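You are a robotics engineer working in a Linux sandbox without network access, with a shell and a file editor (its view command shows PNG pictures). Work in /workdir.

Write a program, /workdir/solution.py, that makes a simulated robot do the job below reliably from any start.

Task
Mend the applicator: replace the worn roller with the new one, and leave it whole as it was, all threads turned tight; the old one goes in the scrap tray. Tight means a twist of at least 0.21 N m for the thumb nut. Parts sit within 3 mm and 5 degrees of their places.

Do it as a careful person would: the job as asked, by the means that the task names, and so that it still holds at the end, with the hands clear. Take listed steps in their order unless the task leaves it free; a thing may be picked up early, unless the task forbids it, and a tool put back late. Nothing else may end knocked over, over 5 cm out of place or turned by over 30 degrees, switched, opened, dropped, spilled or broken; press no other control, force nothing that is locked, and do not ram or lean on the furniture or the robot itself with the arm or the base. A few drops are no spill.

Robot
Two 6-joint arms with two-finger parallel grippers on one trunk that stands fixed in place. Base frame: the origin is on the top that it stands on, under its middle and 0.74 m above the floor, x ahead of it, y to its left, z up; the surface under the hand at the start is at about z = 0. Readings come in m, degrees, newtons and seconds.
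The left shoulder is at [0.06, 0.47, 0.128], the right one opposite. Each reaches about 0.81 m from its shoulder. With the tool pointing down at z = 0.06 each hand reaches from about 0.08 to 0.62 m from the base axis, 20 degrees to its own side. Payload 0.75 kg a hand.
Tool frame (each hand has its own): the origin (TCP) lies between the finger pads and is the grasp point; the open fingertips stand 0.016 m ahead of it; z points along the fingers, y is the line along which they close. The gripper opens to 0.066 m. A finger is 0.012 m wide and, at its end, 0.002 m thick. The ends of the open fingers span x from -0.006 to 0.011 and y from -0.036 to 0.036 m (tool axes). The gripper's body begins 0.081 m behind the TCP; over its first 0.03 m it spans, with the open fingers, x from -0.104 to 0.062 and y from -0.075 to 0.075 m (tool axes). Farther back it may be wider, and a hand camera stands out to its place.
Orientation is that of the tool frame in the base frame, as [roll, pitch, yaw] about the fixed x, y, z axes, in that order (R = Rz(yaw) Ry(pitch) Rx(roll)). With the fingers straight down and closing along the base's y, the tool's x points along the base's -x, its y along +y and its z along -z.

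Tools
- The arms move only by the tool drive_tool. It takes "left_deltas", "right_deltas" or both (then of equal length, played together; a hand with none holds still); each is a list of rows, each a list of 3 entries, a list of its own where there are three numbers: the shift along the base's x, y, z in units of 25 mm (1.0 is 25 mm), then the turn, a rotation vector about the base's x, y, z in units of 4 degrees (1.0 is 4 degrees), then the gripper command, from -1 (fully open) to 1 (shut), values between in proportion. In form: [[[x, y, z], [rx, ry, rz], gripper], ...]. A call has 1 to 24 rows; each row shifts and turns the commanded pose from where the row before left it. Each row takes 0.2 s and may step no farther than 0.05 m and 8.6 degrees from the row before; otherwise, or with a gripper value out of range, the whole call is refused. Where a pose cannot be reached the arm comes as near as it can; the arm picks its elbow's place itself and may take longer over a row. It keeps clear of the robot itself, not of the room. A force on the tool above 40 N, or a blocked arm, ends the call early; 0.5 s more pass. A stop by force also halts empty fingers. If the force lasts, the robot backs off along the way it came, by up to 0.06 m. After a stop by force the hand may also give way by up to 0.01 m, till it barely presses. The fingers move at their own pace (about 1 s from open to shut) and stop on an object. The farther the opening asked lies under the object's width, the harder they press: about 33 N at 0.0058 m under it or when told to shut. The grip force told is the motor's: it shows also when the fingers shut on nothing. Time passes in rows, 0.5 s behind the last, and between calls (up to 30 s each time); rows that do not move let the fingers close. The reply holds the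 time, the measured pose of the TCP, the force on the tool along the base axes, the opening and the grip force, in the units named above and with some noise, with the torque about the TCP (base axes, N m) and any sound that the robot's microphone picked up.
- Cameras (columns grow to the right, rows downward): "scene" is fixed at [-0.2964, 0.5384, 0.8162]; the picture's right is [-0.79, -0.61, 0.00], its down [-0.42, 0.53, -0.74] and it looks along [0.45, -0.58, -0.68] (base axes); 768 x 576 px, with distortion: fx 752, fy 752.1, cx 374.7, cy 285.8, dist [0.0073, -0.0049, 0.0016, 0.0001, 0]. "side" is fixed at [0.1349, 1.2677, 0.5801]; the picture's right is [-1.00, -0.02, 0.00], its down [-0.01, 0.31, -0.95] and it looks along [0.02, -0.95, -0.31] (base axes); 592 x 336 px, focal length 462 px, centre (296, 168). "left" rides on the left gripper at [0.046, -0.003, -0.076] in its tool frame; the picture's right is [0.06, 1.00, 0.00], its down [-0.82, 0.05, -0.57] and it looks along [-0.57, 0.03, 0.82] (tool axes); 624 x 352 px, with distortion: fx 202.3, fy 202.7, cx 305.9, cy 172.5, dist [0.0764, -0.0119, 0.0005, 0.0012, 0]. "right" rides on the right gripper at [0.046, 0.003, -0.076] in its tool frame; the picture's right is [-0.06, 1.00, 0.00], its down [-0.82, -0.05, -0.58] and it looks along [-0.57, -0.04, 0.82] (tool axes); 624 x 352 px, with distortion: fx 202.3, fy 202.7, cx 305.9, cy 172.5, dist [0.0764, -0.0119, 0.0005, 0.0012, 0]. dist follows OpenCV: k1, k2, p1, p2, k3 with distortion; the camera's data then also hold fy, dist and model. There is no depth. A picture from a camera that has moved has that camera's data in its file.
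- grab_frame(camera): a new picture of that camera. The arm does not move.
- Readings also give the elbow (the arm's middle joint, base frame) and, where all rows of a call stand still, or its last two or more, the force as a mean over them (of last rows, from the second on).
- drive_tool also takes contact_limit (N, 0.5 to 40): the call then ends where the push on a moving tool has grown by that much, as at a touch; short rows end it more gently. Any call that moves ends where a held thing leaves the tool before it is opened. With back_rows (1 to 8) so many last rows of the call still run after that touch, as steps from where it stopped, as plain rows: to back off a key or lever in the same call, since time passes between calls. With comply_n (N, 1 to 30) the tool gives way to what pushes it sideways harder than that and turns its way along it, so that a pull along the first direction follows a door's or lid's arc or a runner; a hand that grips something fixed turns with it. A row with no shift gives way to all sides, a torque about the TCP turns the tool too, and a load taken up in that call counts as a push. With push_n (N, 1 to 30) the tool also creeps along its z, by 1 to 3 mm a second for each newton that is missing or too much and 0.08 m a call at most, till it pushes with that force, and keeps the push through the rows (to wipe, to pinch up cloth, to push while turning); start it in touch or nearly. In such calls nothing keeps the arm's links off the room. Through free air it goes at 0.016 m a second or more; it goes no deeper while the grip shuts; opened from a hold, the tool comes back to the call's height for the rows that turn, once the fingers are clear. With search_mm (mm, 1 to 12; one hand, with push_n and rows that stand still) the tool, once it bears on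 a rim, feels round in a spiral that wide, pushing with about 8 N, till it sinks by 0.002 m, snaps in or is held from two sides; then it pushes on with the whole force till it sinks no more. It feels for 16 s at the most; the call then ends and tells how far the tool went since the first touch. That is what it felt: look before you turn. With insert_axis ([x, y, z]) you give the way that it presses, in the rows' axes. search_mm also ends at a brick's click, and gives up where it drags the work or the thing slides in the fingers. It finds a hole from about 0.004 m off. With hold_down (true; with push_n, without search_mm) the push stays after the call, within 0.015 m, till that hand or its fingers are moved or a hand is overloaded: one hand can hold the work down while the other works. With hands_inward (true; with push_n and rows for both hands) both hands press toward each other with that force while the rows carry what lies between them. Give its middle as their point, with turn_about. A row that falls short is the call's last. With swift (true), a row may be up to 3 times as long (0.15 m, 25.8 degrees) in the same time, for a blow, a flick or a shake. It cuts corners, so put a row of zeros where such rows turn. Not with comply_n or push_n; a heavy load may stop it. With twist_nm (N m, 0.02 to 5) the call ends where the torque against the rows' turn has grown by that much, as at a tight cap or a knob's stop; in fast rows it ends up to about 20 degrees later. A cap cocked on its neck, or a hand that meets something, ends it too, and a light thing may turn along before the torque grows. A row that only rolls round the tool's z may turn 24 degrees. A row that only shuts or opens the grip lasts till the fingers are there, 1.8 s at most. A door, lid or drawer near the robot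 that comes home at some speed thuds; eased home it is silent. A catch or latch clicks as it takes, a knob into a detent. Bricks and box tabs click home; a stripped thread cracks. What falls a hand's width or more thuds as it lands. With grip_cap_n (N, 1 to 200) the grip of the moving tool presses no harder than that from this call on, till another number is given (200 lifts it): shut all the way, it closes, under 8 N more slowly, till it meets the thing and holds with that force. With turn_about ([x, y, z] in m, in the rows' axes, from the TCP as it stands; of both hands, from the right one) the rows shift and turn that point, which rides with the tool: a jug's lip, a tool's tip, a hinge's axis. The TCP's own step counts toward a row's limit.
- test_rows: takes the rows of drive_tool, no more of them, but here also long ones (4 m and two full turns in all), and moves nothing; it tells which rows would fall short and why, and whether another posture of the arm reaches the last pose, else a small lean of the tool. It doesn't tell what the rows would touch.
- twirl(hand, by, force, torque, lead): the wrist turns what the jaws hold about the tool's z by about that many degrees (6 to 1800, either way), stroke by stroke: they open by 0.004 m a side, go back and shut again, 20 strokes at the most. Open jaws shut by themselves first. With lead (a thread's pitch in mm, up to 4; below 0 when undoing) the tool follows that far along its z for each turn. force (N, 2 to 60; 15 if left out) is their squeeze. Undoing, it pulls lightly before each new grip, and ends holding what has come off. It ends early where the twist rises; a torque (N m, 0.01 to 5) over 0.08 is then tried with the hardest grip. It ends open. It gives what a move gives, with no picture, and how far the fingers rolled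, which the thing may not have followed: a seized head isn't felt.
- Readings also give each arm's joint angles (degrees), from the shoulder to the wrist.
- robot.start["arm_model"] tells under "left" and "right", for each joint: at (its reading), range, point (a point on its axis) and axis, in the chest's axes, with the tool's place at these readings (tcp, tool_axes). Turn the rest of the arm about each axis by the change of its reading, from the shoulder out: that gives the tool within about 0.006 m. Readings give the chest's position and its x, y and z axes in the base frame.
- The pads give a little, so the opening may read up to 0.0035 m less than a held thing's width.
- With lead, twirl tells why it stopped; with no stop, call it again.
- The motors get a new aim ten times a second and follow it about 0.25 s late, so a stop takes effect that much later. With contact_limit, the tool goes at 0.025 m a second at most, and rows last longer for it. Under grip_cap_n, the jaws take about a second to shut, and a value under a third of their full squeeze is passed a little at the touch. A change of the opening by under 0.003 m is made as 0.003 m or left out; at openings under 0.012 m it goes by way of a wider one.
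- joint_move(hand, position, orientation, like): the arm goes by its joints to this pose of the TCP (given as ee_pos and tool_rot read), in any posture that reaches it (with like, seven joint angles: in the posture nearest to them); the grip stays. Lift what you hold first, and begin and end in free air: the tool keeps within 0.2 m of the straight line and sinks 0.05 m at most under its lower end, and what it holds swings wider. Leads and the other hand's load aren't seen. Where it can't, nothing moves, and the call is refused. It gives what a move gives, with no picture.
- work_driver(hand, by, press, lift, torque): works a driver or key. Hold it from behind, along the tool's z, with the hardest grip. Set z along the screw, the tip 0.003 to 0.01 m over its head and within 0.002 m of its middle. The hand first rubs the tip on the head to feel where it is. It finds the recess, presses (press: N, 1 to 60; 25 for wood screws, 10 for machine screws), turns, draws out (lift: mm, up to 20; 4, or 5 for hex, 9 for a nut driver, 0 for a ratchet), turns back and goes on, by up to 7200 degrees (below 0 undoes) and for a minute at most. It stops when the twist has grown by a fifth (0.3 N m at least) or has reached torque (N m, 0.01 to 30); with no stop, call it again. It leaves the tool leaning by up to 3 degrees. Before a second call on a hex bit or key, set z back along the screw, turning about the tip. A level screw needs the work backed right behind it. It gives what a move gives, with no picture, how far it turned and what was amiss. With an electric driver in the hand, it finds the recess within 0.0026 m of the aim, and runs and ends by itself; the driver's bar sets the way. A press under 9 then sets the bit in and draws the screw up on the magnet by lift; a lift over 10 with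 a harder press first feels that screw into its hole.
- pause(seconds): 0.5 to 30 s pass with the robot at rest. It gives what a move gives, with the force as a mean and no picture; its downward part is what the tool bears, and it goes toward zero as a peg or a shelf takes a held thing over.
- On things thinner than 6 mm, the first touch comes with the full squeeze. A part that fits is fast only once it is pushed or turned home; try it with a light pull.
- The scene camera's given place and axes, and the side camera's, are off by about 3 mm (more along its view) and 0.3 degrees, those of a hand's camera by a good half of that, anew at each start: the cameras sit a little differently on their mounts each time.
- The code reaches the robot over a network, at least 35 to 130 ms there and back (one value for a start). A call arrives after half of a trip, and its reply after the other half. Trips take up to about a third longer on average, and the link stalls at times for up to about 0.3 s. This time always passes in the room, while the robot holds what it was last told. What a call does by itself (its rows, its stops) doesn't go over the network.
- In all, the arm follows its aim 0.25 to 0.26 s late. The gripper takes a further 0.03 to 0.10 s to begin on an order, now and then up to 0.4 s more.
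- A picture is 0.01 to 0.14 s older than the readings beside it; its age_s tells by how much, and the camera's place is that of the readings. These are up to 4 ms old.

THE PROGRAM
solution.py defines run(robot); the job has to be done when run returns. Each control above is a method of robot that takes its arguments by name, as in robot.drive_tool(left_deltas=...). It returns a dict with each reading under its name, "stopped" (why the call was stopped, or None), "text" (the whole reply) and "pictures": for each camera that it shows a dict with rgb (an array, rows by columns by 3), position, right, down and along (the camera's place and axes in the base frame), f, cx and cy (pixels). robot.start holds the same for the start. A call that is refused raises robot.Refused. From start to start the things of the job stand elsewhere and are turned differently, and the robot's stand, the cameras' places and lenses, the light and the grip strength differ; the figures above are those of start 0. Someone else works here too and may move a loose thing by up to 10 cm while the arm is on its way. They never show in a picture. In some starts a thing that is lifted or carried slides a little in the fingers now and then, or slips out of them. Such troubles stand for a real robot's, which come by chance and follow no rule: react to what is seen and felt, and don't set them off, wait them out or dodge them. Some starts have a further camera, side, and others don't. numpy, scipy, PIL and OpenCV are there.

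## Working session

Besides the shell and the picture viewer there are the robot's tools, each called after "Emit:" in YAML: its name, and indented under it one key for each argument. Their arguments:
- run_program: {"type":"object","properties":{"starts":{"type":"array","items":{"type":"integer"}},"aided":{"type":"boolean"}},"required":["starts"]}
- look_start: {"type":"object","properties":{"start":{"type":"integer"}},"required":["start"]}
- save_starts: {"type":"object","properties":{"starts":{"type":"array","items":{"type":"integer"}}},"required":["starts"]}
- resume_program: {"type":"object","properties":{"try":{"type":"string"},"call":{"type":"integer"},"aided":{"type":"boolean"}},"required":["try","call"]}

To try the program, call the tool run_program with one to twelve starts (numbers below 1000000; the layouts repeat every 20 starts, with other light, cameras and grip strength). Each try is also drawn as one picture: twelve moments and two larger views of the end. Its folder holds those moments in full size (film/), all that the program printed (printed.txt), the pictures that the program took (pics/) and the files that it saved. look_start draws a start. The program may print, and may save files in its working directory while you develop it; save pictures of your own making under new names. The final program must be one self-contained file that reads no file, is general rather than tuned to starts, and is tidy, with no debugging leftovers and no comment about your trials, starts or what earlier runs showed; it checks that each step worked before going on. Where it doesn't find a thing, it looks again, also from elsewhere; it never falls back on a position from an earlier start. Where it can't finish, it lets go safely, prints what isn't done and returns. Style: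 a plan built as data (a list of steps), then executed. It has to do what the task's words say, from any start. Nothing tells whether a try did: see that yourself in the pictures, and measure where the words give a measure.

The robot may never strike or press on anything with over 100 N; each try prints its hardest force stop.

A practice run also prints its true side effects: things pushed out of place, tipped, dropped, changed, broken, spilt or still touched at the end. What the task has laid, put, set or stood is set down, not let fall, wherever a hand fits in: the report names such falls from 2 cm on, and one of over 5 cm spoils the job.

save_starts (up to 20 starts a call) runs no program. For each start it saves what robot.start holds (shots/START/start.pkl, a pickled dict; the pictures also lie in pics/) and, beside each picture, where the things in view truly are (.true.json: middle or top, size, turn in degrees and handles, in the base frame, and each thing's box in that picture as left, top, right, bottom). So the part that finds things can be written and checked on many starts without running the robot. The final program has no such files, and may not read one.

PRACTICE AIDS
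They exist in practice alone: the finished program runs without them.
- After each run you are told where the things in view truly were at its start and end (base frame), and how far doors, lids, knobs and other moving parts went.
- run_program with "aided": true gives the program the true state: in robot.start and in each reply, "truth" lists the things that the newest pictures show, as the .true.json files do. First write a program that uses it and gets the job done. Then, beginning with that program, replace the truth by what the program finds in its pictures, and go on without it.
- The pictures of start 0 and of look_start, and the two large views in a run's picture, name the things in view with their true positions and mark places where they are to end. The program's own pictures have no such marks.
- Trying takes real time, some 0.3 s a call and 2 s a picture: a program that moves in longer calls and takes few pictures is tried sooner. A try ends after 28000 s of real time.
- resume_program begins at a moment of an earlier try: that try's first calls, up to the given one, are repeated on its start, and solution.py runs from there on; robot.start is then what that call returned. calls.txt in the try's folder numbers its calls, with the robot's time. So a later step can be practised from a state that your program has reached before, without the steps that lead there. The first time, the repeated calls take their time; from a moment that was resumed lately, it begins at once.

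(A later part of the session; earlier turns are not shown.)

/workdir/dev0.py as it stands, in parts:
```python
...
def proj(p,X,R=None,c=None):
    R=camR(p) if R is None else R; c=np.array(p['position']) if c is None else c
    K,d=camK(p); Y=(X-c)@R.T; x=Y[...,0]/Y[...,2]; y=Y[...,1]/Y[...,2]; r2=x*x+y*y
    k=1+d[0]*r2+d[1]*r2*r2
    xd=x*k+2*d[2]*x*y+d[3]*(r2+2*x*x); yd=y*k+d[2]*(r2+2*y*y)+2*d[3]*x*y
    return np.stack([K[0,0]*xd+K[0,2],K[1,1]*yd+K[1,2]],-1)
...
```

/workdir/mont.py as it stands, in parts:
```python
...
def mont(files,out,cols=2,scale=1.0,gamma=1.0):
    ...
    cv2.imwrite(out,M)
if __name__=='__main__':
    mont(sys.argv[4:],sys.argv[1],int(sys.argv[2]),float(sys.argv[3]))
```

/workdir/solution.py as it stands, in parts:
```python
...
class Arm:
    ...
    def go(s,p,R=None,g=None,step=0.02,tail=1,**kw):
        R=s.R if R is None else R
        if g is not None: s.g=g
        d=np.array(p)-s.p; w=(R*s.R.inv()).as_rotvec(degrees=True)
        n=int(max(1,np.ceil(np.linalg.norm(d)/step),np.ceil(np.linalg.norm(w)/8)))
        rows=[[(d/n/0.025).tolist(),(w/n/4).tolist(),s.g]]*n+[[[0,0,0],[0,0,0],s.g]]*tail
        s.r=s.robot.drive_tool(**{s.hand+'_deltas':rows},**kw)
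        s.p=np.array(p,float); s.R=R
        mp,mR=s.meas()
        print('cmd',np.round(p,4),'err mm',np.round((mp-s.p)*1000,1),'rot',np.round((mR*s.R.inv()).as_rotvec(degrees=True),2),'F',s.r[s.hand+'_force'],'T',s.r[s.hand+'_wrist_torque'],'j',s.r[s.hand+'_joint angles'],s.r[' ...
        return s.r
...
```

View /workdir/view/m.png

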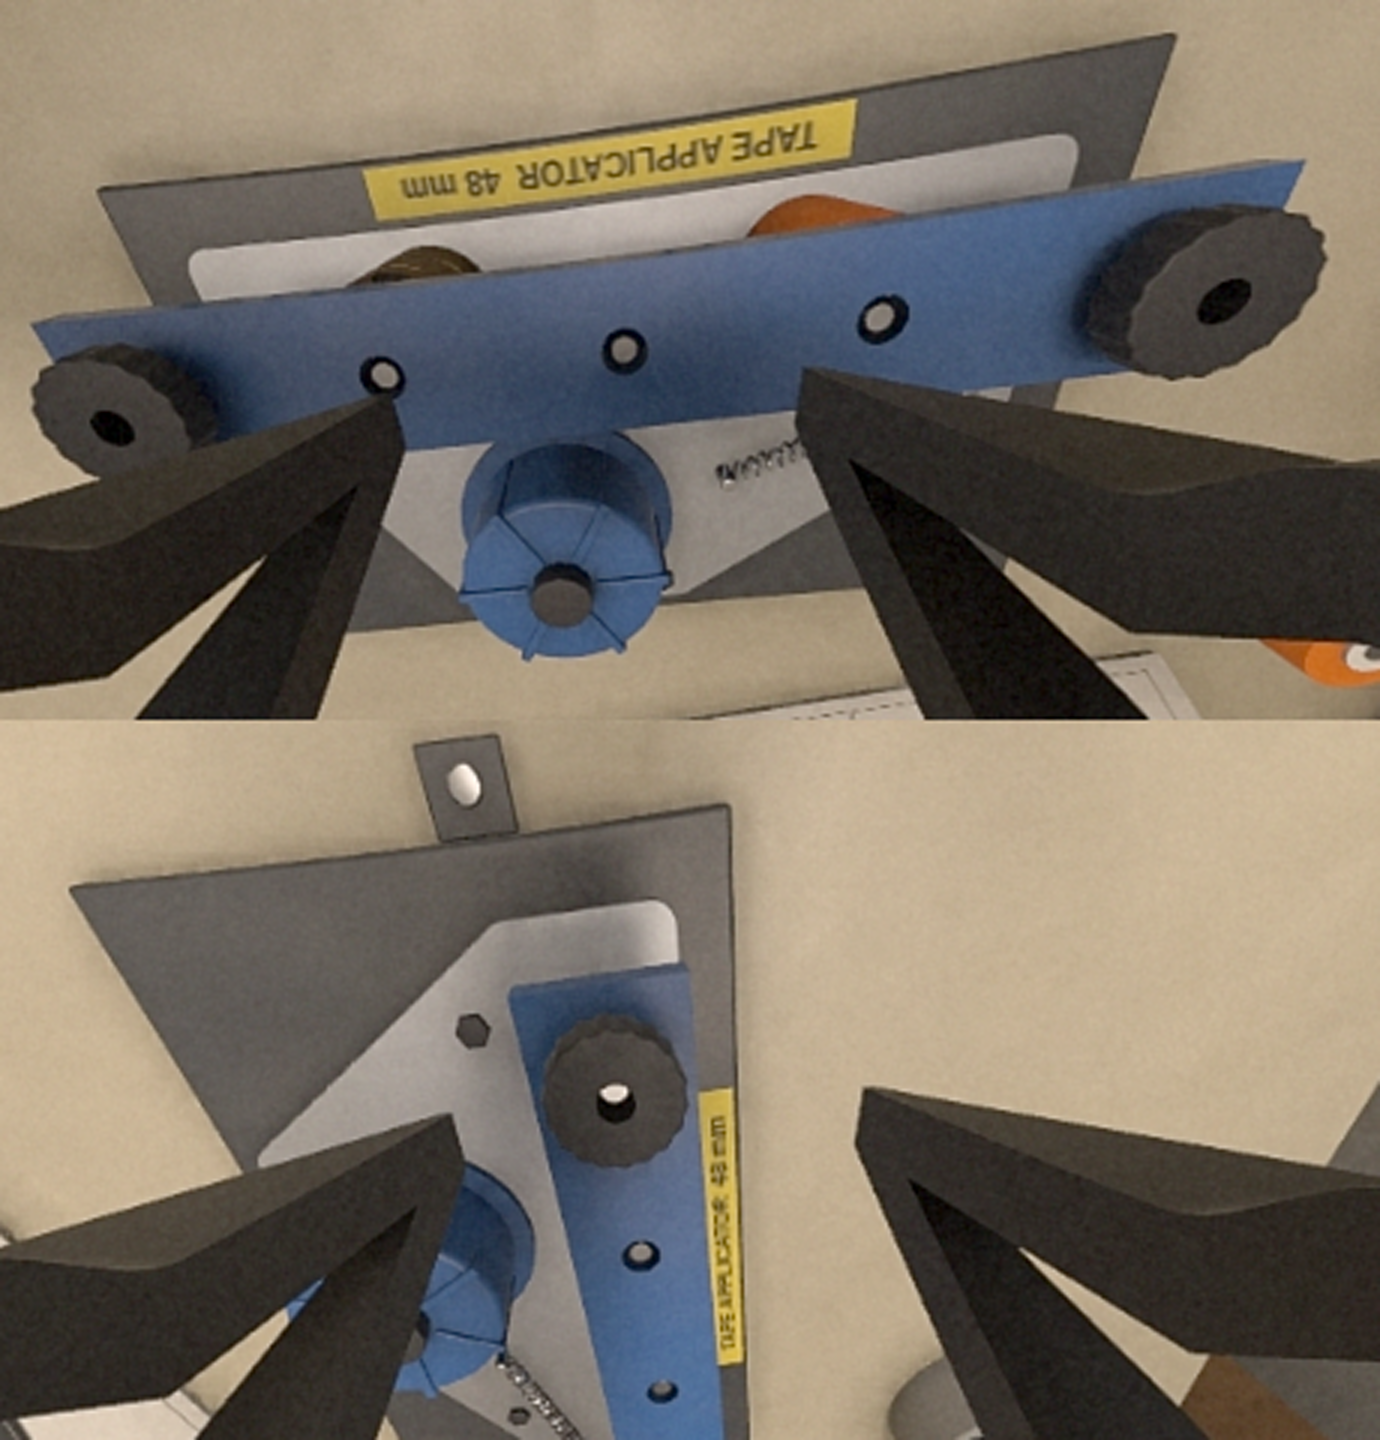

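```bash
mkdir -p /workdir/src; cd /workdir; cat > src/a_head.py <<'E'
"""Replace the worn roller of a tape applicator.

The arms' own readings are off by millimetres and degrees, so every hand
position that matters is measured in the hand camera, by fitting solid models
of the applicator and its parts to the picture.  All lengths are in metres.
"""
from dataclasses import dataclass, field

import cv2
import numpy as np
from scipy.optimize import least_squares
from scipy.spatial.transform import Rotation

E
cat > src/b_geom.py <<'E'

# ---------------------------------------------------------------- poses

UP = np.array([0.0, 0.0, 1.0])


def pose(position=(0, 0, 0), axes=None):
    matrix = np.eye(4)
    matrix[:3, 3] = position
    if axes is not None:
        matrix[:3, :3] = axes
    return matrix


def turn(vector):
    """The rotation matrix of a rotation vector in degrees."""
    return Rotation.from_rotvec(vector, degrees=True).as_matrix()


def turn_vector(axes):
    return Rotation.from_matrix(axes).as_rotvec(degrees=True)


def upright(position, yaw=0.0):
    return pose(position, turn([0, 0, yaw]))


def inverse(matrix):
    return pose(-matrix[:3, :3].T @ matrix[:3, 3], matrix[:3, :3].T)


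def carry(matrix, points):
    return np.asarray(points, float) @ matrix[:3, :3].T + matrix[:3, 3]


def nudge(step):
    """The pose of a shift (m) and a rotation vector (degrees)."""
    return pose(step[:3], turn(step[3:]))


def step_of(matrix):
    return np.r_[matrix[:3, 3], turn_vector(matrix[:3, :3])]


def yaw_of(matrix):
    return np.degrees(np.arctan2(-matrix[0, 1], matrix[1, 1]))


def tilt_of(matrix):
    return np.degrees(np.arccos(np.clip(abs(matrix[2, 2]), 0, 1)))


def wrap(angle, period=360.0):
    return (angle + period / 2) % period - period / 2


def unit(vectors):
    return vectors / np.maximum(np.linalg.norm(vectors, axis=-1, keepdims=True), 1e-12)


# ---------------------------------------------------------------- solid models

@dataclass
class Solid:
    """An upright cylinder (centre, radius) or convex prism (corners, anticlockwise)."""
    tint: str
    low: float
    high: float
    centre: tuple = (0.0, 0.0)
    radius: float = 0.0
    corners: np.ndarray = None
    sharp: bool = True      # whether its outline is exact enough to be measured

    def sides(self):
        run = np.roll(self.corners, -1, axis=0) - self.corners
        return run, unit(run[:, ::-1] * [1, -1])

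    def hit(self, eye, rays):
        """How far each ray goes before it meets the solid (inf if never)."""
        with np.errstate(divide="ignore", invalid="ignore"):
            ends = (np.array([[self.low], [self.high]]) - eye[2]) / rays[:, 2]
            near, far = ends.min(0), ends.max(0)
            if self.corners is None:
                offset = eye[:2] - self.centre
                a, b = (rays[:, :2] ** 2).sum(1), rays[:, :2] @ offset
                root = np.sqrt(b * b - a * (offset @ offset - self.radius ** 2))
                near, far = np.maximum(near, (-b - root) / a), np.minimum(far, (-b + root) / a)
            else:
                outward = self.sides()[1]
                speed = rays[:, :2] @ outward.T
                reach = ((self.corners - eye[:2]) * outward).sum(1) / speed
                near = np.maximum(near, np.where(speed < 0, reach, -np.inf).max(1))
                far = np.minimum(far, np.where(speed >= 0, reach, np.inf).min(1))
            return np.where((near <= far) & (near > 0), near, np.inf)

    def outline(self, eye, spacing):
        """Points on the silhouette as seen from eye, and its direction at each."""
        if self.corners is None:
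            count = max(12, int(2 * np.pi * self.radius / spacing))
            angles = np.arange(count) * 2 * np.pi / count
            outward = np.c_[np.cos(angles), np.sin(angles)]
            rim = self.centre + self.radius * outward
            offset = eye[:2] - self.centre
            spread = np.arccos(min(1.0, self.radius / max(np.hypot(*offset), 1e-9)))
            angles = np.arctan2(offset[1], offset[0]) + np.array([-spread, spread])
            posts = self.centre + self.radius * np.c_[np.cos(angles), np.sin(angles)]
            posts = posts if spread > 0 else posts[:0]
        else:
            run, normals = self.sides()
            counts = (np.linalg.norm(run, axis=1) / spacing).astype(int)
            side = np.repeat(np.arange(len(run)), counts)
            share = np.concatenate([(np.arange(n) + 0.5) / max(n, 1) for n in counts])
            rim, outward = self.corners[side] + share[:, None] * run[side], normals[side]
            seen = ((eye[:2] - self.corners) * normals).sum(1) > 0
            posts = self.corners[seen != np.roll(seen, 1)]
        seen = ((eye[:2] - rim) * outward).sum(1) > 0
        along = np.c_[-outward[:, 1], outward[:, 0], np.zeros(len(rim))]
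        points, directions = [], []
        for height, face_seen in ((self.high, eye[2] > self.high), (self.low, eye[2] < self.low)):
            keep = seen != face_seen
            points.append(np.c_[rim[keep], np.full(keep.sum(), height)])
            directions.append(along[keep])
        heights = np.arange(self.low + spacing / 2, self.high, spacing)
        for post in posts:
            points.append(np.c_[np.tile(post, (len(heights), 1)), heights])
            directions.append(np.tile(UP, (len(heights), 1)))
        return np.vstack(points), np.vstack(directions)


def block(tint, low, high, xs, ys, sharp=True):
    corners = [(xs[0], ys[0]), (xs[1], ys[0]), (xs[1], ys[1]), (xs[0], ys[1])]
    return Solid(tint, low, high, corners=np.array(corners), sharp=sharp)


def mark(tint, height, centre, radius, sharp=True):
    """A round hole or inlay, as a flat disc on the face that bears it."""
    return Solid(tint, height - 1e-5, height + 1e-5, centre, radius, sharp=sharp)


@dataclass
class Body:
    solids: list
    pose: np.ndarray


def cast(bodies, eye, rays):
    """For each ray the distance to what it meets first, and that thing's tint and body."""
    with np.errstate(divide="ignore"):
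        depth = np.where(rays[:, 2] < 0, -eye[2] / rays[:, 2], 9.0)
    tints, owner = np.full(len(rays), TINT_NUMBER["table"]), np.full(len(rays), -1)
    for number, body in enumerate(bodies):
        local_eye, local_rays = carry(inverse(body.pose), eye), rays @ body.pose[:3, :3]
        depth_before = depth.copy()
        for solid in body.solids:
            distance = solid.hit(local_eye, local_rays)
            nearer = distance < depth + np.where((owner < 0) & (depth == depth_before), 0.02, 0.0)
            depth[nearer], tints[nearer], owner[nearer] = distance[nearer], TINT_NUMBER[solid.tint], number
    return depth, tints, owner

E
cat > src/c_view.py <<'E'

# ---------------------------------------------------------------- pictures

class Lens:
    """Maps between points in a camera's own frame and its pixels."""

    def __init__(self, picture):
        self.focal = np.array([picture["f"], picture.get("fy", picture["f"])])
        self.middle = np.array([picture["cx"], picture["cy"]]) - 0.5
        self.bend = np.asarray(picture.get("dist", np.zeros(5)), float)
        self.size = np.array(picture["rgb"].shape[1::-1])

    def distort(self, flat):
        k1, k2, p1, p2 = self.bend[:4]
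        x, y = flat[..., 0], flat[..., 1]
        r2 = np.minimum(x * x + y * y, 4.5)
        gain = 1 + k1 * r2 + k2 * r2 * r2
        return np.stack([x * gain + 2 * p1 * x * y + p2 * (r2 + 2 * x * x),
                         y * gain + 2 * p2 * x * y + p1 * (r2 + 2 * y * y)], -1)

    def project(self, points):
        flat = np.clip(points[..., :2] / np.maximum(points[..., 2:], 1e-4), -8, 8)
        return self.distort(flat) * self.focal + self.middle

    def rays(self, pixels):
        goal = (np.asarray(pixels, float) - self.middle) / self.focal
        flat = goal.copy()
        for _ in range(8):
            flat += 0.9 * (goal - self.distort(flat))
        return unit(np.concatenate([flat, np.ones_like(flat[..., :1])], -1))


def stated_pose(picture):
    axes = np.array([picture["right"], picture["down"], picture["along"]], float).T
    return pose(picture["position"], Rotation.from_matrix(axes).as_matrix())


def sample(image, pixels):
    """The image's values at pixels of any array shape, interpolated."""
    flat = np.asarray(pixels, np.float32).reshape(-1, 2)
    padded = np.resize(flat, (len(flat) // 1024 + 1, 1024, 2))
    values = cv2.remap(image, padded, None, cv2.INTER_LINEAR, borderMode=cv2.BORDER_REPLICATE)
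    return values.reshape(-1, *image.shape[2:])[:len(flat)].reshape(pixels.shape[:-1] + image.shape[2:])


def shades(colours):
    """Brightness, warmth and greenness of colours that are given relative to the table's."""
    red, green, blue = np.moveaxis(np.asarray(colours, np.float32), -1, 0)
    total = red + green + blue + 0.15
    return np.stack([np.log(total / 3.15), (red - blue) / total, (green - (red + blue) / 2) / total], -1)


def likeness(shade, tints):
    """From 0 to 1, how well shades match the numbered tints."""
    return np.exp(-0.5 * (((shade - TINT_MEAN[tints]) / TINT_SPREAD[tints]) ** 2).sum(-1))


@dataclass
class Fit:
    """A body's pose in the camera's frame, and how well the picture bears it out."""
    pose: np.ndarray
    edges: int = 0          # outline points that were found
    share: float = 0.0      # their share of those that should show
    doubt: np.ndarray = field(default_factory=lambda: np.full(6, np.inf))


class View:
    """One picture, with the best known pose of its camera."""

    def __init__(self, picture, camera, hidden=None):
        self.lens, self.camera = Lens(picture), camera
        self.rgb = picture["rgb"].astype(np.float32)
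        self.clear = np.ones(self.rgb.shape[:2], np.float32) if hidden is None else 1 - hidden.astype(np.float32)
        self.clear[[0, -1]] = self.clear[:, [0, -1]] = 0
        self.rgb /= self.table_colour()
        self.shade = shades(cv2.GaussianBlur(self.rgb, (0, 0), 0.6))

    def table_colour(self):
        """The commonest light, sandy colour where the camera looks at the table."""
        pixels = np.mgrid[2:self.lens.size[0]:5, 2:self.lens.size[1]:5].reshape(2, -1).T
        spots = self.on_level(pixels, 0.0)
        colours = sample(cv2.blur(self.rgb, (3, 3)), pixels) + 1
        warmth = (colours[:, 0] + colours[:, 1]) / 2 / colours[:, 2]
        sandy = (warmth > 1.04) & (warmth < 1.7) & (colours[:, 0] < 1.4 * colours[:, 1])
        sandy &= (sample(self.clear, pixels) > 0.9) & (np.abs(spots[:, :2] - (0.17, 0.0)) < (0.24, 0.55)).all(1)
        colours = np.log(colours[sandy] if sandy.sum() > 30 else colours)
        colours = colours[colours.sum(1) >= np.median(colours.sum(1))]
        middle = np.median(colours, axis=0)
        for _ in range(4):
            offset = colours - middle
            weight = np.exp(-0.5 * (offset.mean(1) / 0.15) ** 2 - 0.5 * (offset.std(1) / 0.03) ** 2) + 1e-9
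            middle = weight @ colours / weight.sum()
        return np.exp(middle).astype(np.float32)

    def pixels(self, points):
        return self.lens.project(carry(inverse(self.camera), points))

    def rays(self, pixels):
        return self.lens.rays(pixels) @ self.camera[:3, :3].T

    def on_level(self, pixels, height):
        rays, eye = self.rays(pixels), self.camera[:3, 3]
        return eye + rays * ((height - eye[2]) / np.minimum(rays[..., 2:], -1e-3))

    def tint_map(self, tint):
        return likeness(self.shade, TINT_NUMBER[tint]) * self.clear

    def shows(self, pixels):
        return sample(self.clear, pixels) > 0.99

    def outline(self, bodies, others):
        """Visible outline points of the bodies, their normals in the picture and the tints on both sides."""
        eye = self.camera[:3, 3]
        points, directions = [np.zeros((0, 3))], [np.zeros((0, 3))]
        for body in bodies:
            local_eye = carry(inverse(body.pose), eye)
            spacing = np.clip(2.5 * np.linalg.norm(local_eye) / self.lens.focal[0], 0.001, 0.003)
            for solid in body.solids:
                if solid.sharp:
                    found, along = solid.outline(local_eye, spacing)
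                    points.append(carry(body.pose, found))
                    directions.append(along @ body.pose[:3, :3].T)
        points, directions = np.vstack(points), np.vstack(directions)
        pixels = self.pixels(points)
        keep = self.shows(pixels) & ((points - eye) @ self.camera[:3, 2] > 0.02)
        points, directions, pixels = points[keep], directions[keep], pixels[keep]
        normals = unit(self.pixels(points + 1e-4 * directions) - pixels)[:, ::-1] * [1, -1]
        probes = pixels + np.array([-2.0, -0.2, 0.2, 2.0])[:, None, None] * normals
        depth, tints, _ = cast(bodies + others, eye, self.rays(probes.reshape(-1, 2)))
        depth, tints = depth.reshape(4, -1), tints.reshape(4, -1)
        keep = (tints[0] == tints[1]) & (tints[2] == tints[3]) & (tints[1] != tints[2])
        keep &= depth[1:3].max(0) > np.linalg.norm(points - eye, axis=1) - 0.002
        keep &= self.shows(probes).all(0)
        return points[keep], normals[keep], tints[0, keep], tints[3, keep]

    def edges(self, pixels, normals, before, after, reach):
        """Where along each normal the one tint gives way to the other, and how surely."""
        steps = np.arange(-reach - 2, reach + 2.01, 0.5)
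        line = pixels[:, None] + steps[:, None] * normals[:, None]
        across = normals[:, None, ::-1] * [0.8, -0.8]
        colours = sum(sample(self.rgb, line + k * across) for k in (-1, 0, 1)) / 3
        slope = np.linalg.norm(colours[:, 2:] - colours[:, :-2], axis=-1)
        left, slope, right = slope[:, 2:-4], slope[:, 3:-3], slope[:, 4:-2]
        shade = shades(colours)
        first, second = shade[:, :-8], shade[:, 8:]
        before, after = before[:, None], after[:, None]
        match = np.sqrt((likeness(first, before) + 0.01) * (likeness(second, after) + 0.01))
        change = ((second - first) * unit(SHADE_WEIGHT * (TINT_MEAN[after] - TINT_MEAN[before])) * SHADE_WEIGHT).sum(-1)
        score = match ** 0.5 * np.clip(change / 0.3, 0, 1) * slope / (slope + 0.08)
        score *= (slope >= left) & (slope > right) & self.shows(line[:, 4:-4])
        best = (score * np.exp(-0.5 * (steps[4:-4] / reach) ** 2)).argmax(1)
        at = np.arange(len(best)), best
        shift = 0.25 * (right[at] - left[at]) / np.maximum(2 * slope[at] - left[at] - right[at], 1e-6)
        return pixels + (steps[4 + best] + np.clip(shift, -0.3, 0.3))[:, None] * normals, score[at]

    def coarse(self, bodies, others, pivot, spread):
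        """The step about the pivot that lays the bodies best over their colours."""
        points = self.outline(bodies, others)[0]
        if len(points) < 8:
            return np.zeros(6)
        pixels = self.pixels(points)
        low, high = np.maximum(pixels.min(0) - 14, 2), np.minimum(pixels.max(0) + 14, self.lens.size - 3)
        pitch = max(1.5, np.sqrt(np.prod(high - low) / 1500))
        pixels = np.mgrid[low[0]:high[0]:pitch, low[1]:high[1]:pitch].reshape(2, -1).T
        rays, eye = self.rays(pixels), self.camera[:3, 3]
        depth, tints, owner = cast(bodies + others, eye, rays)
        own = (owner >= 0) & (owner < len(bodies))
        nearest = np.linalg.norm(pixels[:, None] - self.pixels(points[::3]), axis=-1)
        keep = own | (nearest.min(1) < 14)
        depth = np.where(own, depth, np.linalg.norm(points[::3] - eye, axis=1)[nearest.argmin(1)])
        local = carry(inverse(pivot), eye + rays * depth[:, None])[keep]
        kinds, tints = np.unique(tints[keep], return_inverse=True)
        maps = np.stack([likeness(self.shade, kind) ** 0.5 for kind in kinds]) + 0.02
        maps = (maps / (maps.sum(0) + 0.05) - 0.3) * self.clear
        weight = np.bincount(tints)[tints] ** -0.5
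        weight /= weight.sum()
        to_camera, dice = inverse(self.camera) @ pivot, np.random.default_rng(0)
        middle, scatter = np.zeros(6), np.eye(6)
        for count in (900, 300, 300, 200, 200, 200, 200):
            draws = middle + dice.normal(size=(count, 6)) @ np.linalg.cholesky(scatter).T
            draws[0] = middle
            steps = draws * spread
            moved = local @ (to_camera[:3, :3] @ turn(steps[:, 3:])).transpose(0, 2, 1)
            spots = self.lens.project(moved + carry(to_camera, steps[:, :3])[:, None])
            column, row = np.moveaxis(np.clip(np.rint(spots), 0, self.lens.size - 1).astype(int), -1, 0)
            score = maps[tints, row, column] @ weight - 0.003 * (draws ** 2).sum(1)
            best = draws[np.argsort(-score)[:20]]
            middle, scatter = best[:8].mean(0), 1.3 * np.cov(best.T) + 0.05 * scatter
        return middle * spread

    def fit(self, bodies, others, pivot, spread, search=True, by_camera=False):
        """Move the bodies as one, about the pivot, till their outlines lie on the picture's.

        spread tells how far off they may be, along and about the pivot's axes.  With
        by_camera the bodies stay where they are, and the camera's pose is corrected instead.
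        """
        spread = np.maximum(np.asarray(spread, float), 1e-7)
        camera, places = self.camera, [body.pose for body in bodies]

        def adopt(step):
            motion = pivot @ nudge(step) @ inverse(pivot)
            if by_camera:
                self.camera = inverse(motion) @ camera
            else:
                for body, place in zip(bodies, places):
                    body.pose = motion @ place
            return np.eye(4) if by_camera else motion

        step = self.coarse(bodies, others, pivot, spread) if search else np.zeros(6)
        to_camera, result = inverse(camera) @ pivot, Fit()
        for reach, slack in ((6, 2.0), (4, 1.0), (2.5, 0.6), (2, 0.4)):
            motion = adopt(step)
            points, normals, before, after = self.outline(bodies, others)
            if len(points) < 8:
                break
            found, score = self.edges(self.pixels(points), normals, before, after, reach)
            local, weight = carry(inverse(motion @ pivot), points), np.where(score > 0.08, score, 0.0)

            def misses(trial):
                return ((self.lens.project(carry(to_camera @ nudge(trial), local)) - found) * normals).sum(1)

            for _ in range(5):
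                miss = misses(step)
                slopes = np.stack([misses(step + d) - miss for d in 1e-3 * np.diag(spread)], 1) * 1e3
                trust = weight / (1 + (miss / slack) ** 2) ** 2 / EDGE_NOISE ** 2
                sureness = slopes.T @ (slopes * trust[:, None]) + np.eye(6)
                step = step - spread * np.linalg.solve(sureness, slopes.T @ (trust * miss) + step / spread)
            good = (weight > 0) & (np.abs(misses(step)) < 1.0)
            result = Fit(int(good.sum()), good.mean(), spread * np.sqrt(np.diag(np.linalg.inv(sureness))))
        adopt(step)
        return result

E
python3 - <<'E'
s=open('/workdir/src/c_view.py').read()
s=s.replace('''    """A body's pose in the camera's frame, and how well the picture bears it out."""
    pose: np.ndarray
''','''    """How well a picture bears out a fitted pose."""
''')
open('/workdir/src/c_view.py','w').write(s)
E
cat > src/b2_model.py <<'E'

# ---------------------------------------------------------------- what the things look like

TINTS = {   # brightness, warmth and greenness relative to the table, and the spread of each
    "table": ((0.0, 0.0, 0.0), (0.25, 0.025, 0.02)),
    "board": ((-0.75, -0.07, -0.01), (0.35, 0.035, 0.025)),
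    "grey": ((-0.2, -0.09, -0.02), (0.35, 0.035, 0.025)),
    "dark": ((-1.2, -0.05, -0.01), (0.5, 0.05, 0.03)),
    "hole": ((-2.0, -0.05, -0.01), (0.7, 0.15, 0.05)),
    "blue": ((-0.5, -0.38, -0.03), (0.5, 0.09, 0.04)),
    "yellow": ((-0.15, 0.25, 0.1), (0.3, 0.08, 0.05)),
    "orange": ((-0.45, 0.5, -0.1), (0.5, 0.12, 0.06)),
    "white": ((0.1, -0.06, -0.01), (0.3, 0.05, 0.03)),
    "steel": ((-0.5, -0.06, -0.01), (0.7, 0.05, 0.03)),
    "brass": ((-0.9, 0.3, 0.08), (0.6, 0.12, 0.06)),
    "brown": ((-1.4, 0.2, 0.02), (0.6, 0.12, 0.05)),
    "red": ((-0.9, 0.35, -0.25), (0.5, 0.12, 0.08)),
}
TINT_NUMBER = {name: number for number, name in enumerate(TINTS)}
TINT_MEAN, TINT_SPREAD = np.array(list(TINTS.values()), np.float32).transpose(1, 0, 2)
SHADE_WEIGHT = np.array([1.0, 4.0, 4.0], np.float32)
EDGE_NOISE = 0.7    # pixels

E
cat > build.py <<'E'
import glob,sys
def build(out='/workdir/lib.py'):
    open(out,'w').write(''.join(open(f).read() for f in ORDER()).rstrip('\n')+'\n')
def ORDER():
    return ['/workdir/src/'+n+'.py' for n in open('/workdir/src/order.txt').read().split()]
if __name__=='__main__': build(*sys.argv[1:])
E
echo a_head b_geom b2_model c_view > src/order.txt; python3 build.py
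cat > geo0.py <<'E'
from lib import *
import pickle
P0=dict(bx0=-0.047,bx1=0.139,by=0.158,bz=0.010,fz=0.016,fx0=-0.0255,fx1=0.1325,fy0=-0.14,fy1=0.14,fa=0.028,fb=-0.08,fc=0.02,fd=0.06,
  lx0=-0.046,lx1=-0.031,ly0=-0.075,ly1=0.075,hx=0.088,hy=-0.03,hr=0.038,hz=0.066,flr=0.045,flz=0.02,cr=0.012,cz=0.074,tx=0.021,tw=0.012,ty=0.182,tz=0.003,
  pw=0.02,pl=0.135,hole=0.0052,nr=0.015,nh=0.0045,rr=0.021)
def model(p):
    class P: pass
    P.__dict__; g=type('g',(),p)
    fixed=[block('board',0,g.bz,(g.bx0,g.bx1),(-g.by,g.by)),
      Solid('grey',g.bz,g.fz,corners=np.array([(g.fx0,g.fy0),(g.fa,g.fy0),(g.fx1,g.fb),(g.fx1,g.fc),(g.fd,g.fy1),(g.fx0,g.fy1)])),
      block('yellow',g.bz,g.bz+2e-4,(g.lx0,g.lx1),(g.ly0,g.ly1)),
      Solid('blue',g.fz,g.flz,(g.hx,g.hy),g.flr),Solid('blue',g.flz,g.hz,(g.hx,g.hy),g.hr),Solid('dark',g.hz,g.cz,(g.hx,g.hy),g.cr),
      block('board',0,g.tz,(g.tx-g.tw,g.tx+g.tw),(-g.ty,g.ty)),
      Solid('orange',0.019,0.075,(0,0.06),g.rr),Solid('brass',0.019,0.075,(0,0),0.0105,sharp=False),Solid('brown',0.019,0.075,(0,-0.06),0.021,sharp=False),
      Solid('steel',g.fz,0.078,(0,0.115),0.008,sharp=False),Solid('steel',g.fz,0.078,(0,-0.115),0.008,sharp=False),
      block('blue',0.078,0.088,(-g.pw,g.pw),(-g.pl,g.pl))]
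    fixed+=[mark('hole',0.088,(0,y),g.hole) for y in (-0.06,0,0.06)]
    for y in (-0.115,0.115): fixed+=[Solid('dark',0.088,0.106,(0,y),g.nr),mark('hole',0.106,(0,y),g.nh)]
    return fixed
def hidden_open():
    m=np.zeros((352,624),np.uint8)
    cv2.fillPoly(m,[np.array([(0,170),(100,165),(244,124),(251,148),(185,352),(0,352)]),np.array([(624,150),(540,148),(374,116),(368,142),(455,352),(624,352)])],1)
    return m
def draw(v,bodies,others=[],scale=2,reach=2):
    im=np.clip(v.rgb*170,0,255).astype(np.uint8)[...,::-1]
    im=cv2.resize(im,None,fx=scale,fy=scale,interpolation=cv2.INTER_CUBIC)
    pts,n,a,b=v.outline(bodies,others)
    if len(pts):
        px=v.pixels(pts); f,s=v.edges(px,n,a,b,reach)
        for p,q,w in zip(px,f,s):
            c=(0,255,0) if w>0.08 and np.linalg.norm(p-q)<1 else (0,0,255)
            cv2.circle(im,tuple(np.rint(((p+0.5)*scale-0.5)*16).astype(int)),12,c,-1,cv2.LINE_AA,4)
    return im
if __name__=='__main__':
    from mont import mont
    import time
    log=pickle.load(open('runs/002_start0/log.pkl','rb'))
    ims=[]
    for r in log[:8]:
        pic=r['pictures']['right']; v=View(pic,stated_pose(pic),hidden_open())
        b=[Body(model(P0),pose((0.18,-0.15,0)))]
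        c0=v.camera; t=time.time()
        f=v.fit(b,[],pose(c0[:3,3]+[0,0,-0.03]),[.008]*3+[3.5]*3,by_camera=True)
        print(f.edges,round(f.share,2),np.round(f.doubt*[1e3,1e3,1e3,1,1,1],2),np.round((v.camera[:3,3]-c0[:3,3])*1e3,1),np.round(turn_vector(v.camera[:3,:3]@c0[:3,:3].T),2),round(time.time()-t,2))
        ims.append(draw(v,b)[:560,150:1100])
    mont(ims[:6],'view/m.png',2,0.85)
E
python3 geo0.py
```

```text
472 0.62 [0.31 0.64 0.31 0.14 0.09 0.05] [ 4.5 -1.8  6.8] [-1.    4.34 -2.58] 0.32
423 0.59 [0.2  0.61 0.16 0.16 0.08 0.05] [ 5.1 -5.5  6.1] [-0.07  4.43 -3.06] 0.25
439 0.64 [0.19 0.3  0.28 0.1  0.07 0.03] [11.4 -6.4  5.9] [-0.66  5.85 -2.62] 0.28
316 0.5 [0.26 0.35 0.32 0.08 0.09 0.05] [ 6.1 -3.8  4.1] [ 1.06  5.49 -3.37] 0.25
524 0.72 [0.22 0.27 0.28 0.07 0.07 0.04] [ 6.1 -4.5  0.1] [ 0.84  5.94 -2.95] 0.23
322 0.7 [0.29 0.57 0.42 0.17 0.12 0.06] [ 5.3 -7.3  6.1] [-0.68  4.96 -3.14] 0.22
320 0.66 [0.22 0.38 0.35 0.13 0.1  0.06] [ 5.2 -8.5  5.1] [-0.47  4.87 -3.41] 0.21
189 0.7 [0.24 0.62 0.37 0.27 0.09 0.11] [10.5 -9.5 -0.4] [ 0.93  5.69 -1.62] 0.23
```

View /workdir/view/m.png

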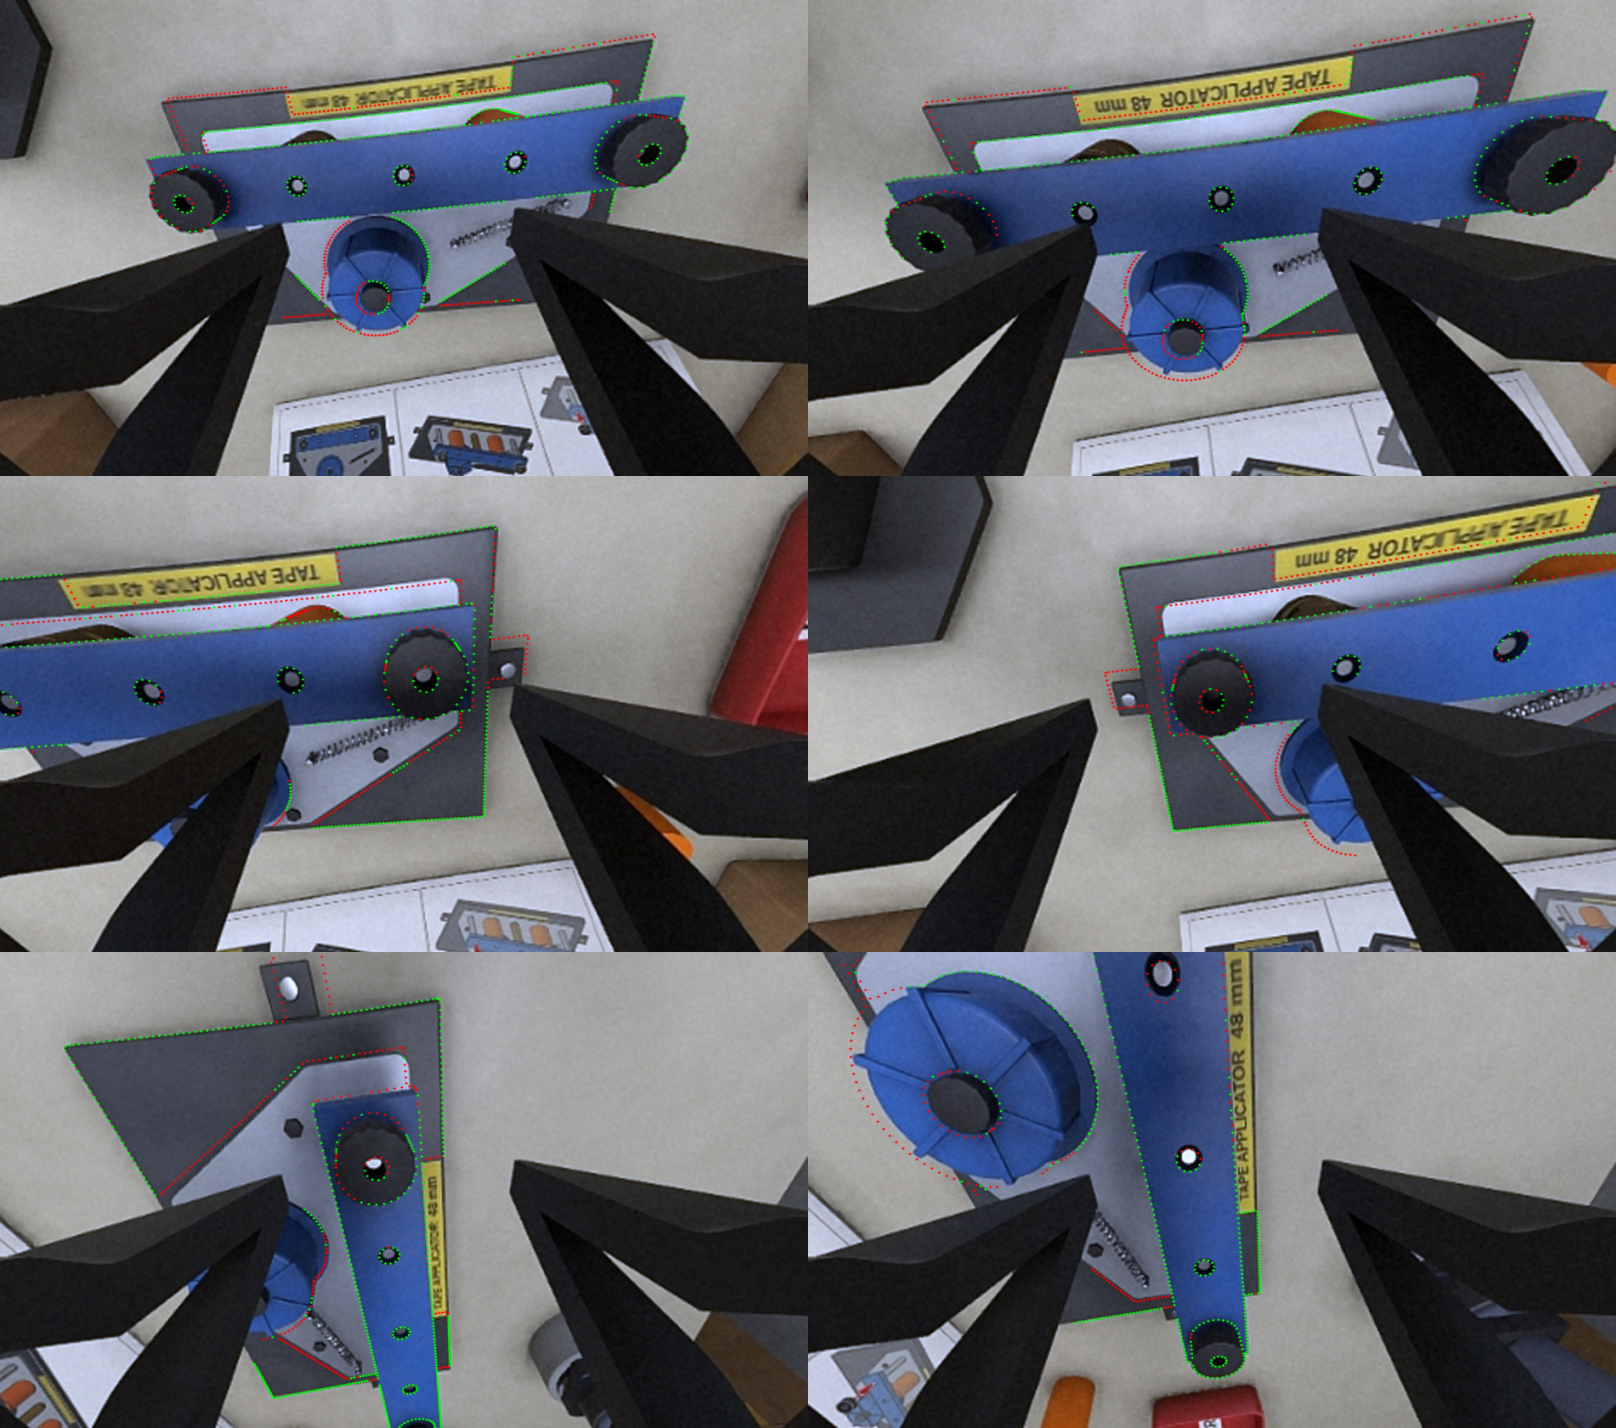

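```bash
cd /workdir; cat > geofit.py <<'E'
from lib import *
import pickle
from scipy.sparse import lil_matrix
def sdf(s,xy):
    if s.corners is None: return np.linalg.norm(xy-s.centre,axis=1)-s.radius
    return ((xy[:,None]-s.corners)*s.sides()[1]).sum(-1).max(1)
def raw(s,kind,eye,rays):
    if kind<2:
        z=s.high if kind==0 else s.low
        return sdf(s,(eye+rays*((z-eye[2])/rays[:,2:]))[:,:2])
    d=unit(rays[:,:2]); o=np.array(s.centre)-eye[:2]
    return np.abs(d[:,0]*o[1]-d[:,1]*o[0])-s.radius
def gather(v,solids,place,reach,others=[]):
    obs=[]; eye=carry(inverse(place),v.camera[:3,3])
    for i,s in enumerate(solids):
        if not s.sharp: continue
        pts,n,a,b=v.outline([Body([s],place)],[Body([t for t in solids if t is not s],place)]+others)
        if not len(pts): continue
        f,sc=v.edges(v.pixels(pts),n,a,b,reach)
        z=carry(inverse(place),pts)[:,2]
        kind=np.where(np.abs(z-s.high)<1e-7,0,np.where(np.abs(z-s.low)<1e-7,1,2))
        for k in range(3):
            m=(kind==k)&(sc>0.1)
            if not m.any() or (k==2 and s.corners is not None): continue
            g=lambda px: raw(s,k,eye,v.rays(px)@place[:3,:3])
            scale=np.abs(g(f[m]+0.1*n[m])-g(f[m]-0.1*n[m]))/0.2
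            ok=scale>5e-5
            obs.append((i,k,v.lens.rays(f[m])[ok],np.sqrt(sc[m][ok])/scale[ok]))
    return obs
def adjust(views,P,free,rounds=((6,1.5),(4,0.8),(3,0.5),(2,0.3),(2,0.3))):
    """views: list of (View, model function, place, weight)"""
    P=dict(P)
    for reach,fs in rounds:
        obs=[gather(v,m(P),pl,reach) for v,m,pl,w in views]
        p0=np.array([P[k] for k in free])
        def res_view(j,Q,st):
            v,m,pl,w=views[j]; solids=m(Q)
            cam=inverse(pl)@v.camera@nudge(st*[1e-3,1e-3,1e-3,.3,.3,.3])
            return np.concatenate([raw(solids[i],k,cam[:3,3],r@cam[:3,:3].T)*s*w for i,k,r,s in obs[j]])
        dp=np.zeros(len(free)); st=np.zeros((len(views),6)); n=len(free)
        for it in range(5):
            H=np.eye(n+6*len(views))*1e-3; g=np.zeros(len(H)); H[:n,:n]+=np.eye(n)*0.5; g[:n]+=0.5*dp; allr=[]
            for j in range(len(views)):
                Q=lambda d: {**P,**dict(zip(free,p0+d*1e-3))}
                r=res_view(j,Q(dp),st[j])
                J=[(res_view(j,Q(dp+1e-3*e),st[j])-r)*1e3 for e in np.eye(n)]+[(res_view(j,Q(dp),st[j]+1e-3*e)-r)*1e3 for e in np.eye(6)]
                J=np.array(J).T; wt=1/(1+(r/fs/views[j][3])**2)
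                idx=np.r_[np.arange(n),n+6*j+np.arange(6)]
                H[np.ix_(idx,idx)]+=J.T@(J*wt[:,None]); g[idx]+=J.T@(wt*r); allr.append(np.median(np.abs(r)))
            d=-np.linalg.solve(H,g); dp+=d[:n]; st+=d[n:].reshape(-1,6)
        P.update(zip(free,p0+dp*1e-3))
        for (v,m,pl,w),s in zip(views,st): v.camera=v.camera@nudge(s*[1e-3,1e-3,1e-3,.3,.3,.3])
        print(reach,np.round(allr,2))
    sd=np.sqrt(np.diag(np.linalg.inv(H)))[:n]*0.3
    print({k:f'{P[k]*1e3:.2f}~{s:.2f}' for k,s in zip(free,sd)})
    return P
if __name__=='__main__':
    from geo0 import *
    from mont import mont
    log=pickle.load(open('runs/002_start0/log.pkl','rb'))
    views=[]
    for r in log[:8]:
        pic=r['pictures']['right']; v=View(pic,stated_pose(pic),hidden_open()); pl=pose((0.18,-0.15,0))
        v.fit([Body(model(P0),pl)],[],pose(v.camera[:3,3]+[0,0,-0.03]),[.008]*3+[3.5]*3,by_camera=True); views.append((v,model,pl,1.0))
    for s in [0,1,2,3,5,7,8,10,14,16,17,18]:
        pic=pickle.load(open(f'shots/{s}/start.pkl','rb'))['pictures']['scene']; v=View(pic,stated_pose(pic)); pl=pose((0.13 if s in (10,15) else 0.18,-0.15,0))
        v.fit([Body(model(P0),pl)],[],pl,[.006]*3+[.3]*3,by_camera=True); views.append((v,model,pl,1.0))
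    P=adjust(views,P0,[k for k in P0 if k not in('pl',)])
    pickle.dump((P,[v.camera for v,*_ in views]),open('geo.pkl','wb'))
    mont([draw(v,[Body(model(P),pl)])[:560,150:1100] for v,m,pl,w in [views[i] for i in (1,2,4,5)]],'view/m.png',2,0.85)
E
time python3 geofit.py
```

```text
6 [0.19 0.24 0.2  0.2  0.12 0.13 0.12 0.1  0.12 0.11 0.1  0.12 0.11 0.23
 0.12 0.11 0.15 0.11 0.12 0.15]
4 [0.16 0.19 0.16 0.13 0.09 0.11 0.11 0.09 0.12 0.1  0.09 0.09 0.08 0.16
 0.08 0.08 0.1  0.07 0.13 0.12]
3 [0.14 0.15 0.13 0.11 0.09 0.1  0.09 0.07 0.12 0.09 0.09 0.08 0.06 0.12
 0.08 0.07 0.08 0.07 0.12 0.11]
2 [0.12 0.14 0.11 0.1  0.09 0.09 0.09 0.05 0.11 0.08 0.08 0.07 0.05 0.11
 0.07 0.06 0.08 0.06 0.11 0.1 ]
2 [0.12 0.13 0.11 0.1  0.08 0.09 0.09 0.06 0.11 0.08 0.08 0.07 0.05 0.11
 0.07 0.06 0.08 0.06 0.11 0.1 ]
{'bx0': '-44.27~0.03', 'bx1': '144.57~0.08', 'by': '159.41~0.03', 'bz': '12.03~0.05', 'fz': '16.66~0.06', 'fx0': '-24.72~0.03', 'fx1': '134.90~0.09', 'fy0': '-139.22~0.04', 'fy1': '138.80~0.06', 'fa': '30.94~0.11', 'fb': '-74.85~0.06', 'fc': '20.16~0.12', 'fd': '60.52~0.07', 'lx0': '-42.42~0.03', 'lx1': '-28.01~0.03', 'ly0': '-75.11~0.06', 'ly1': '75.23~0.06', 'hx': '88.11~0.05', 'hy': '-28.00~0.02', 'hr': '35.58~0.04', 'hz': '63.05~0.08', 'flr': '43.83~0.03', 'flz': '21.60~0.16', 'cr': '10.66~0.04', 'cz': '73.81~0.10', 'tx': '30.36~0.06', 'tw': '11.78~0.05', 'ty': '181.90~0.06', 'tz': '4.49~0.14', 'pw': '20.01~0.01', 'hole': '5.58~0.02', 'nr': '15.24~0.02', 'nh': '4.03~0.02', 'rr': '20.53~0.03'}
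real	0m25.595s
user	0m39.869s
sys	0m0.758s
```

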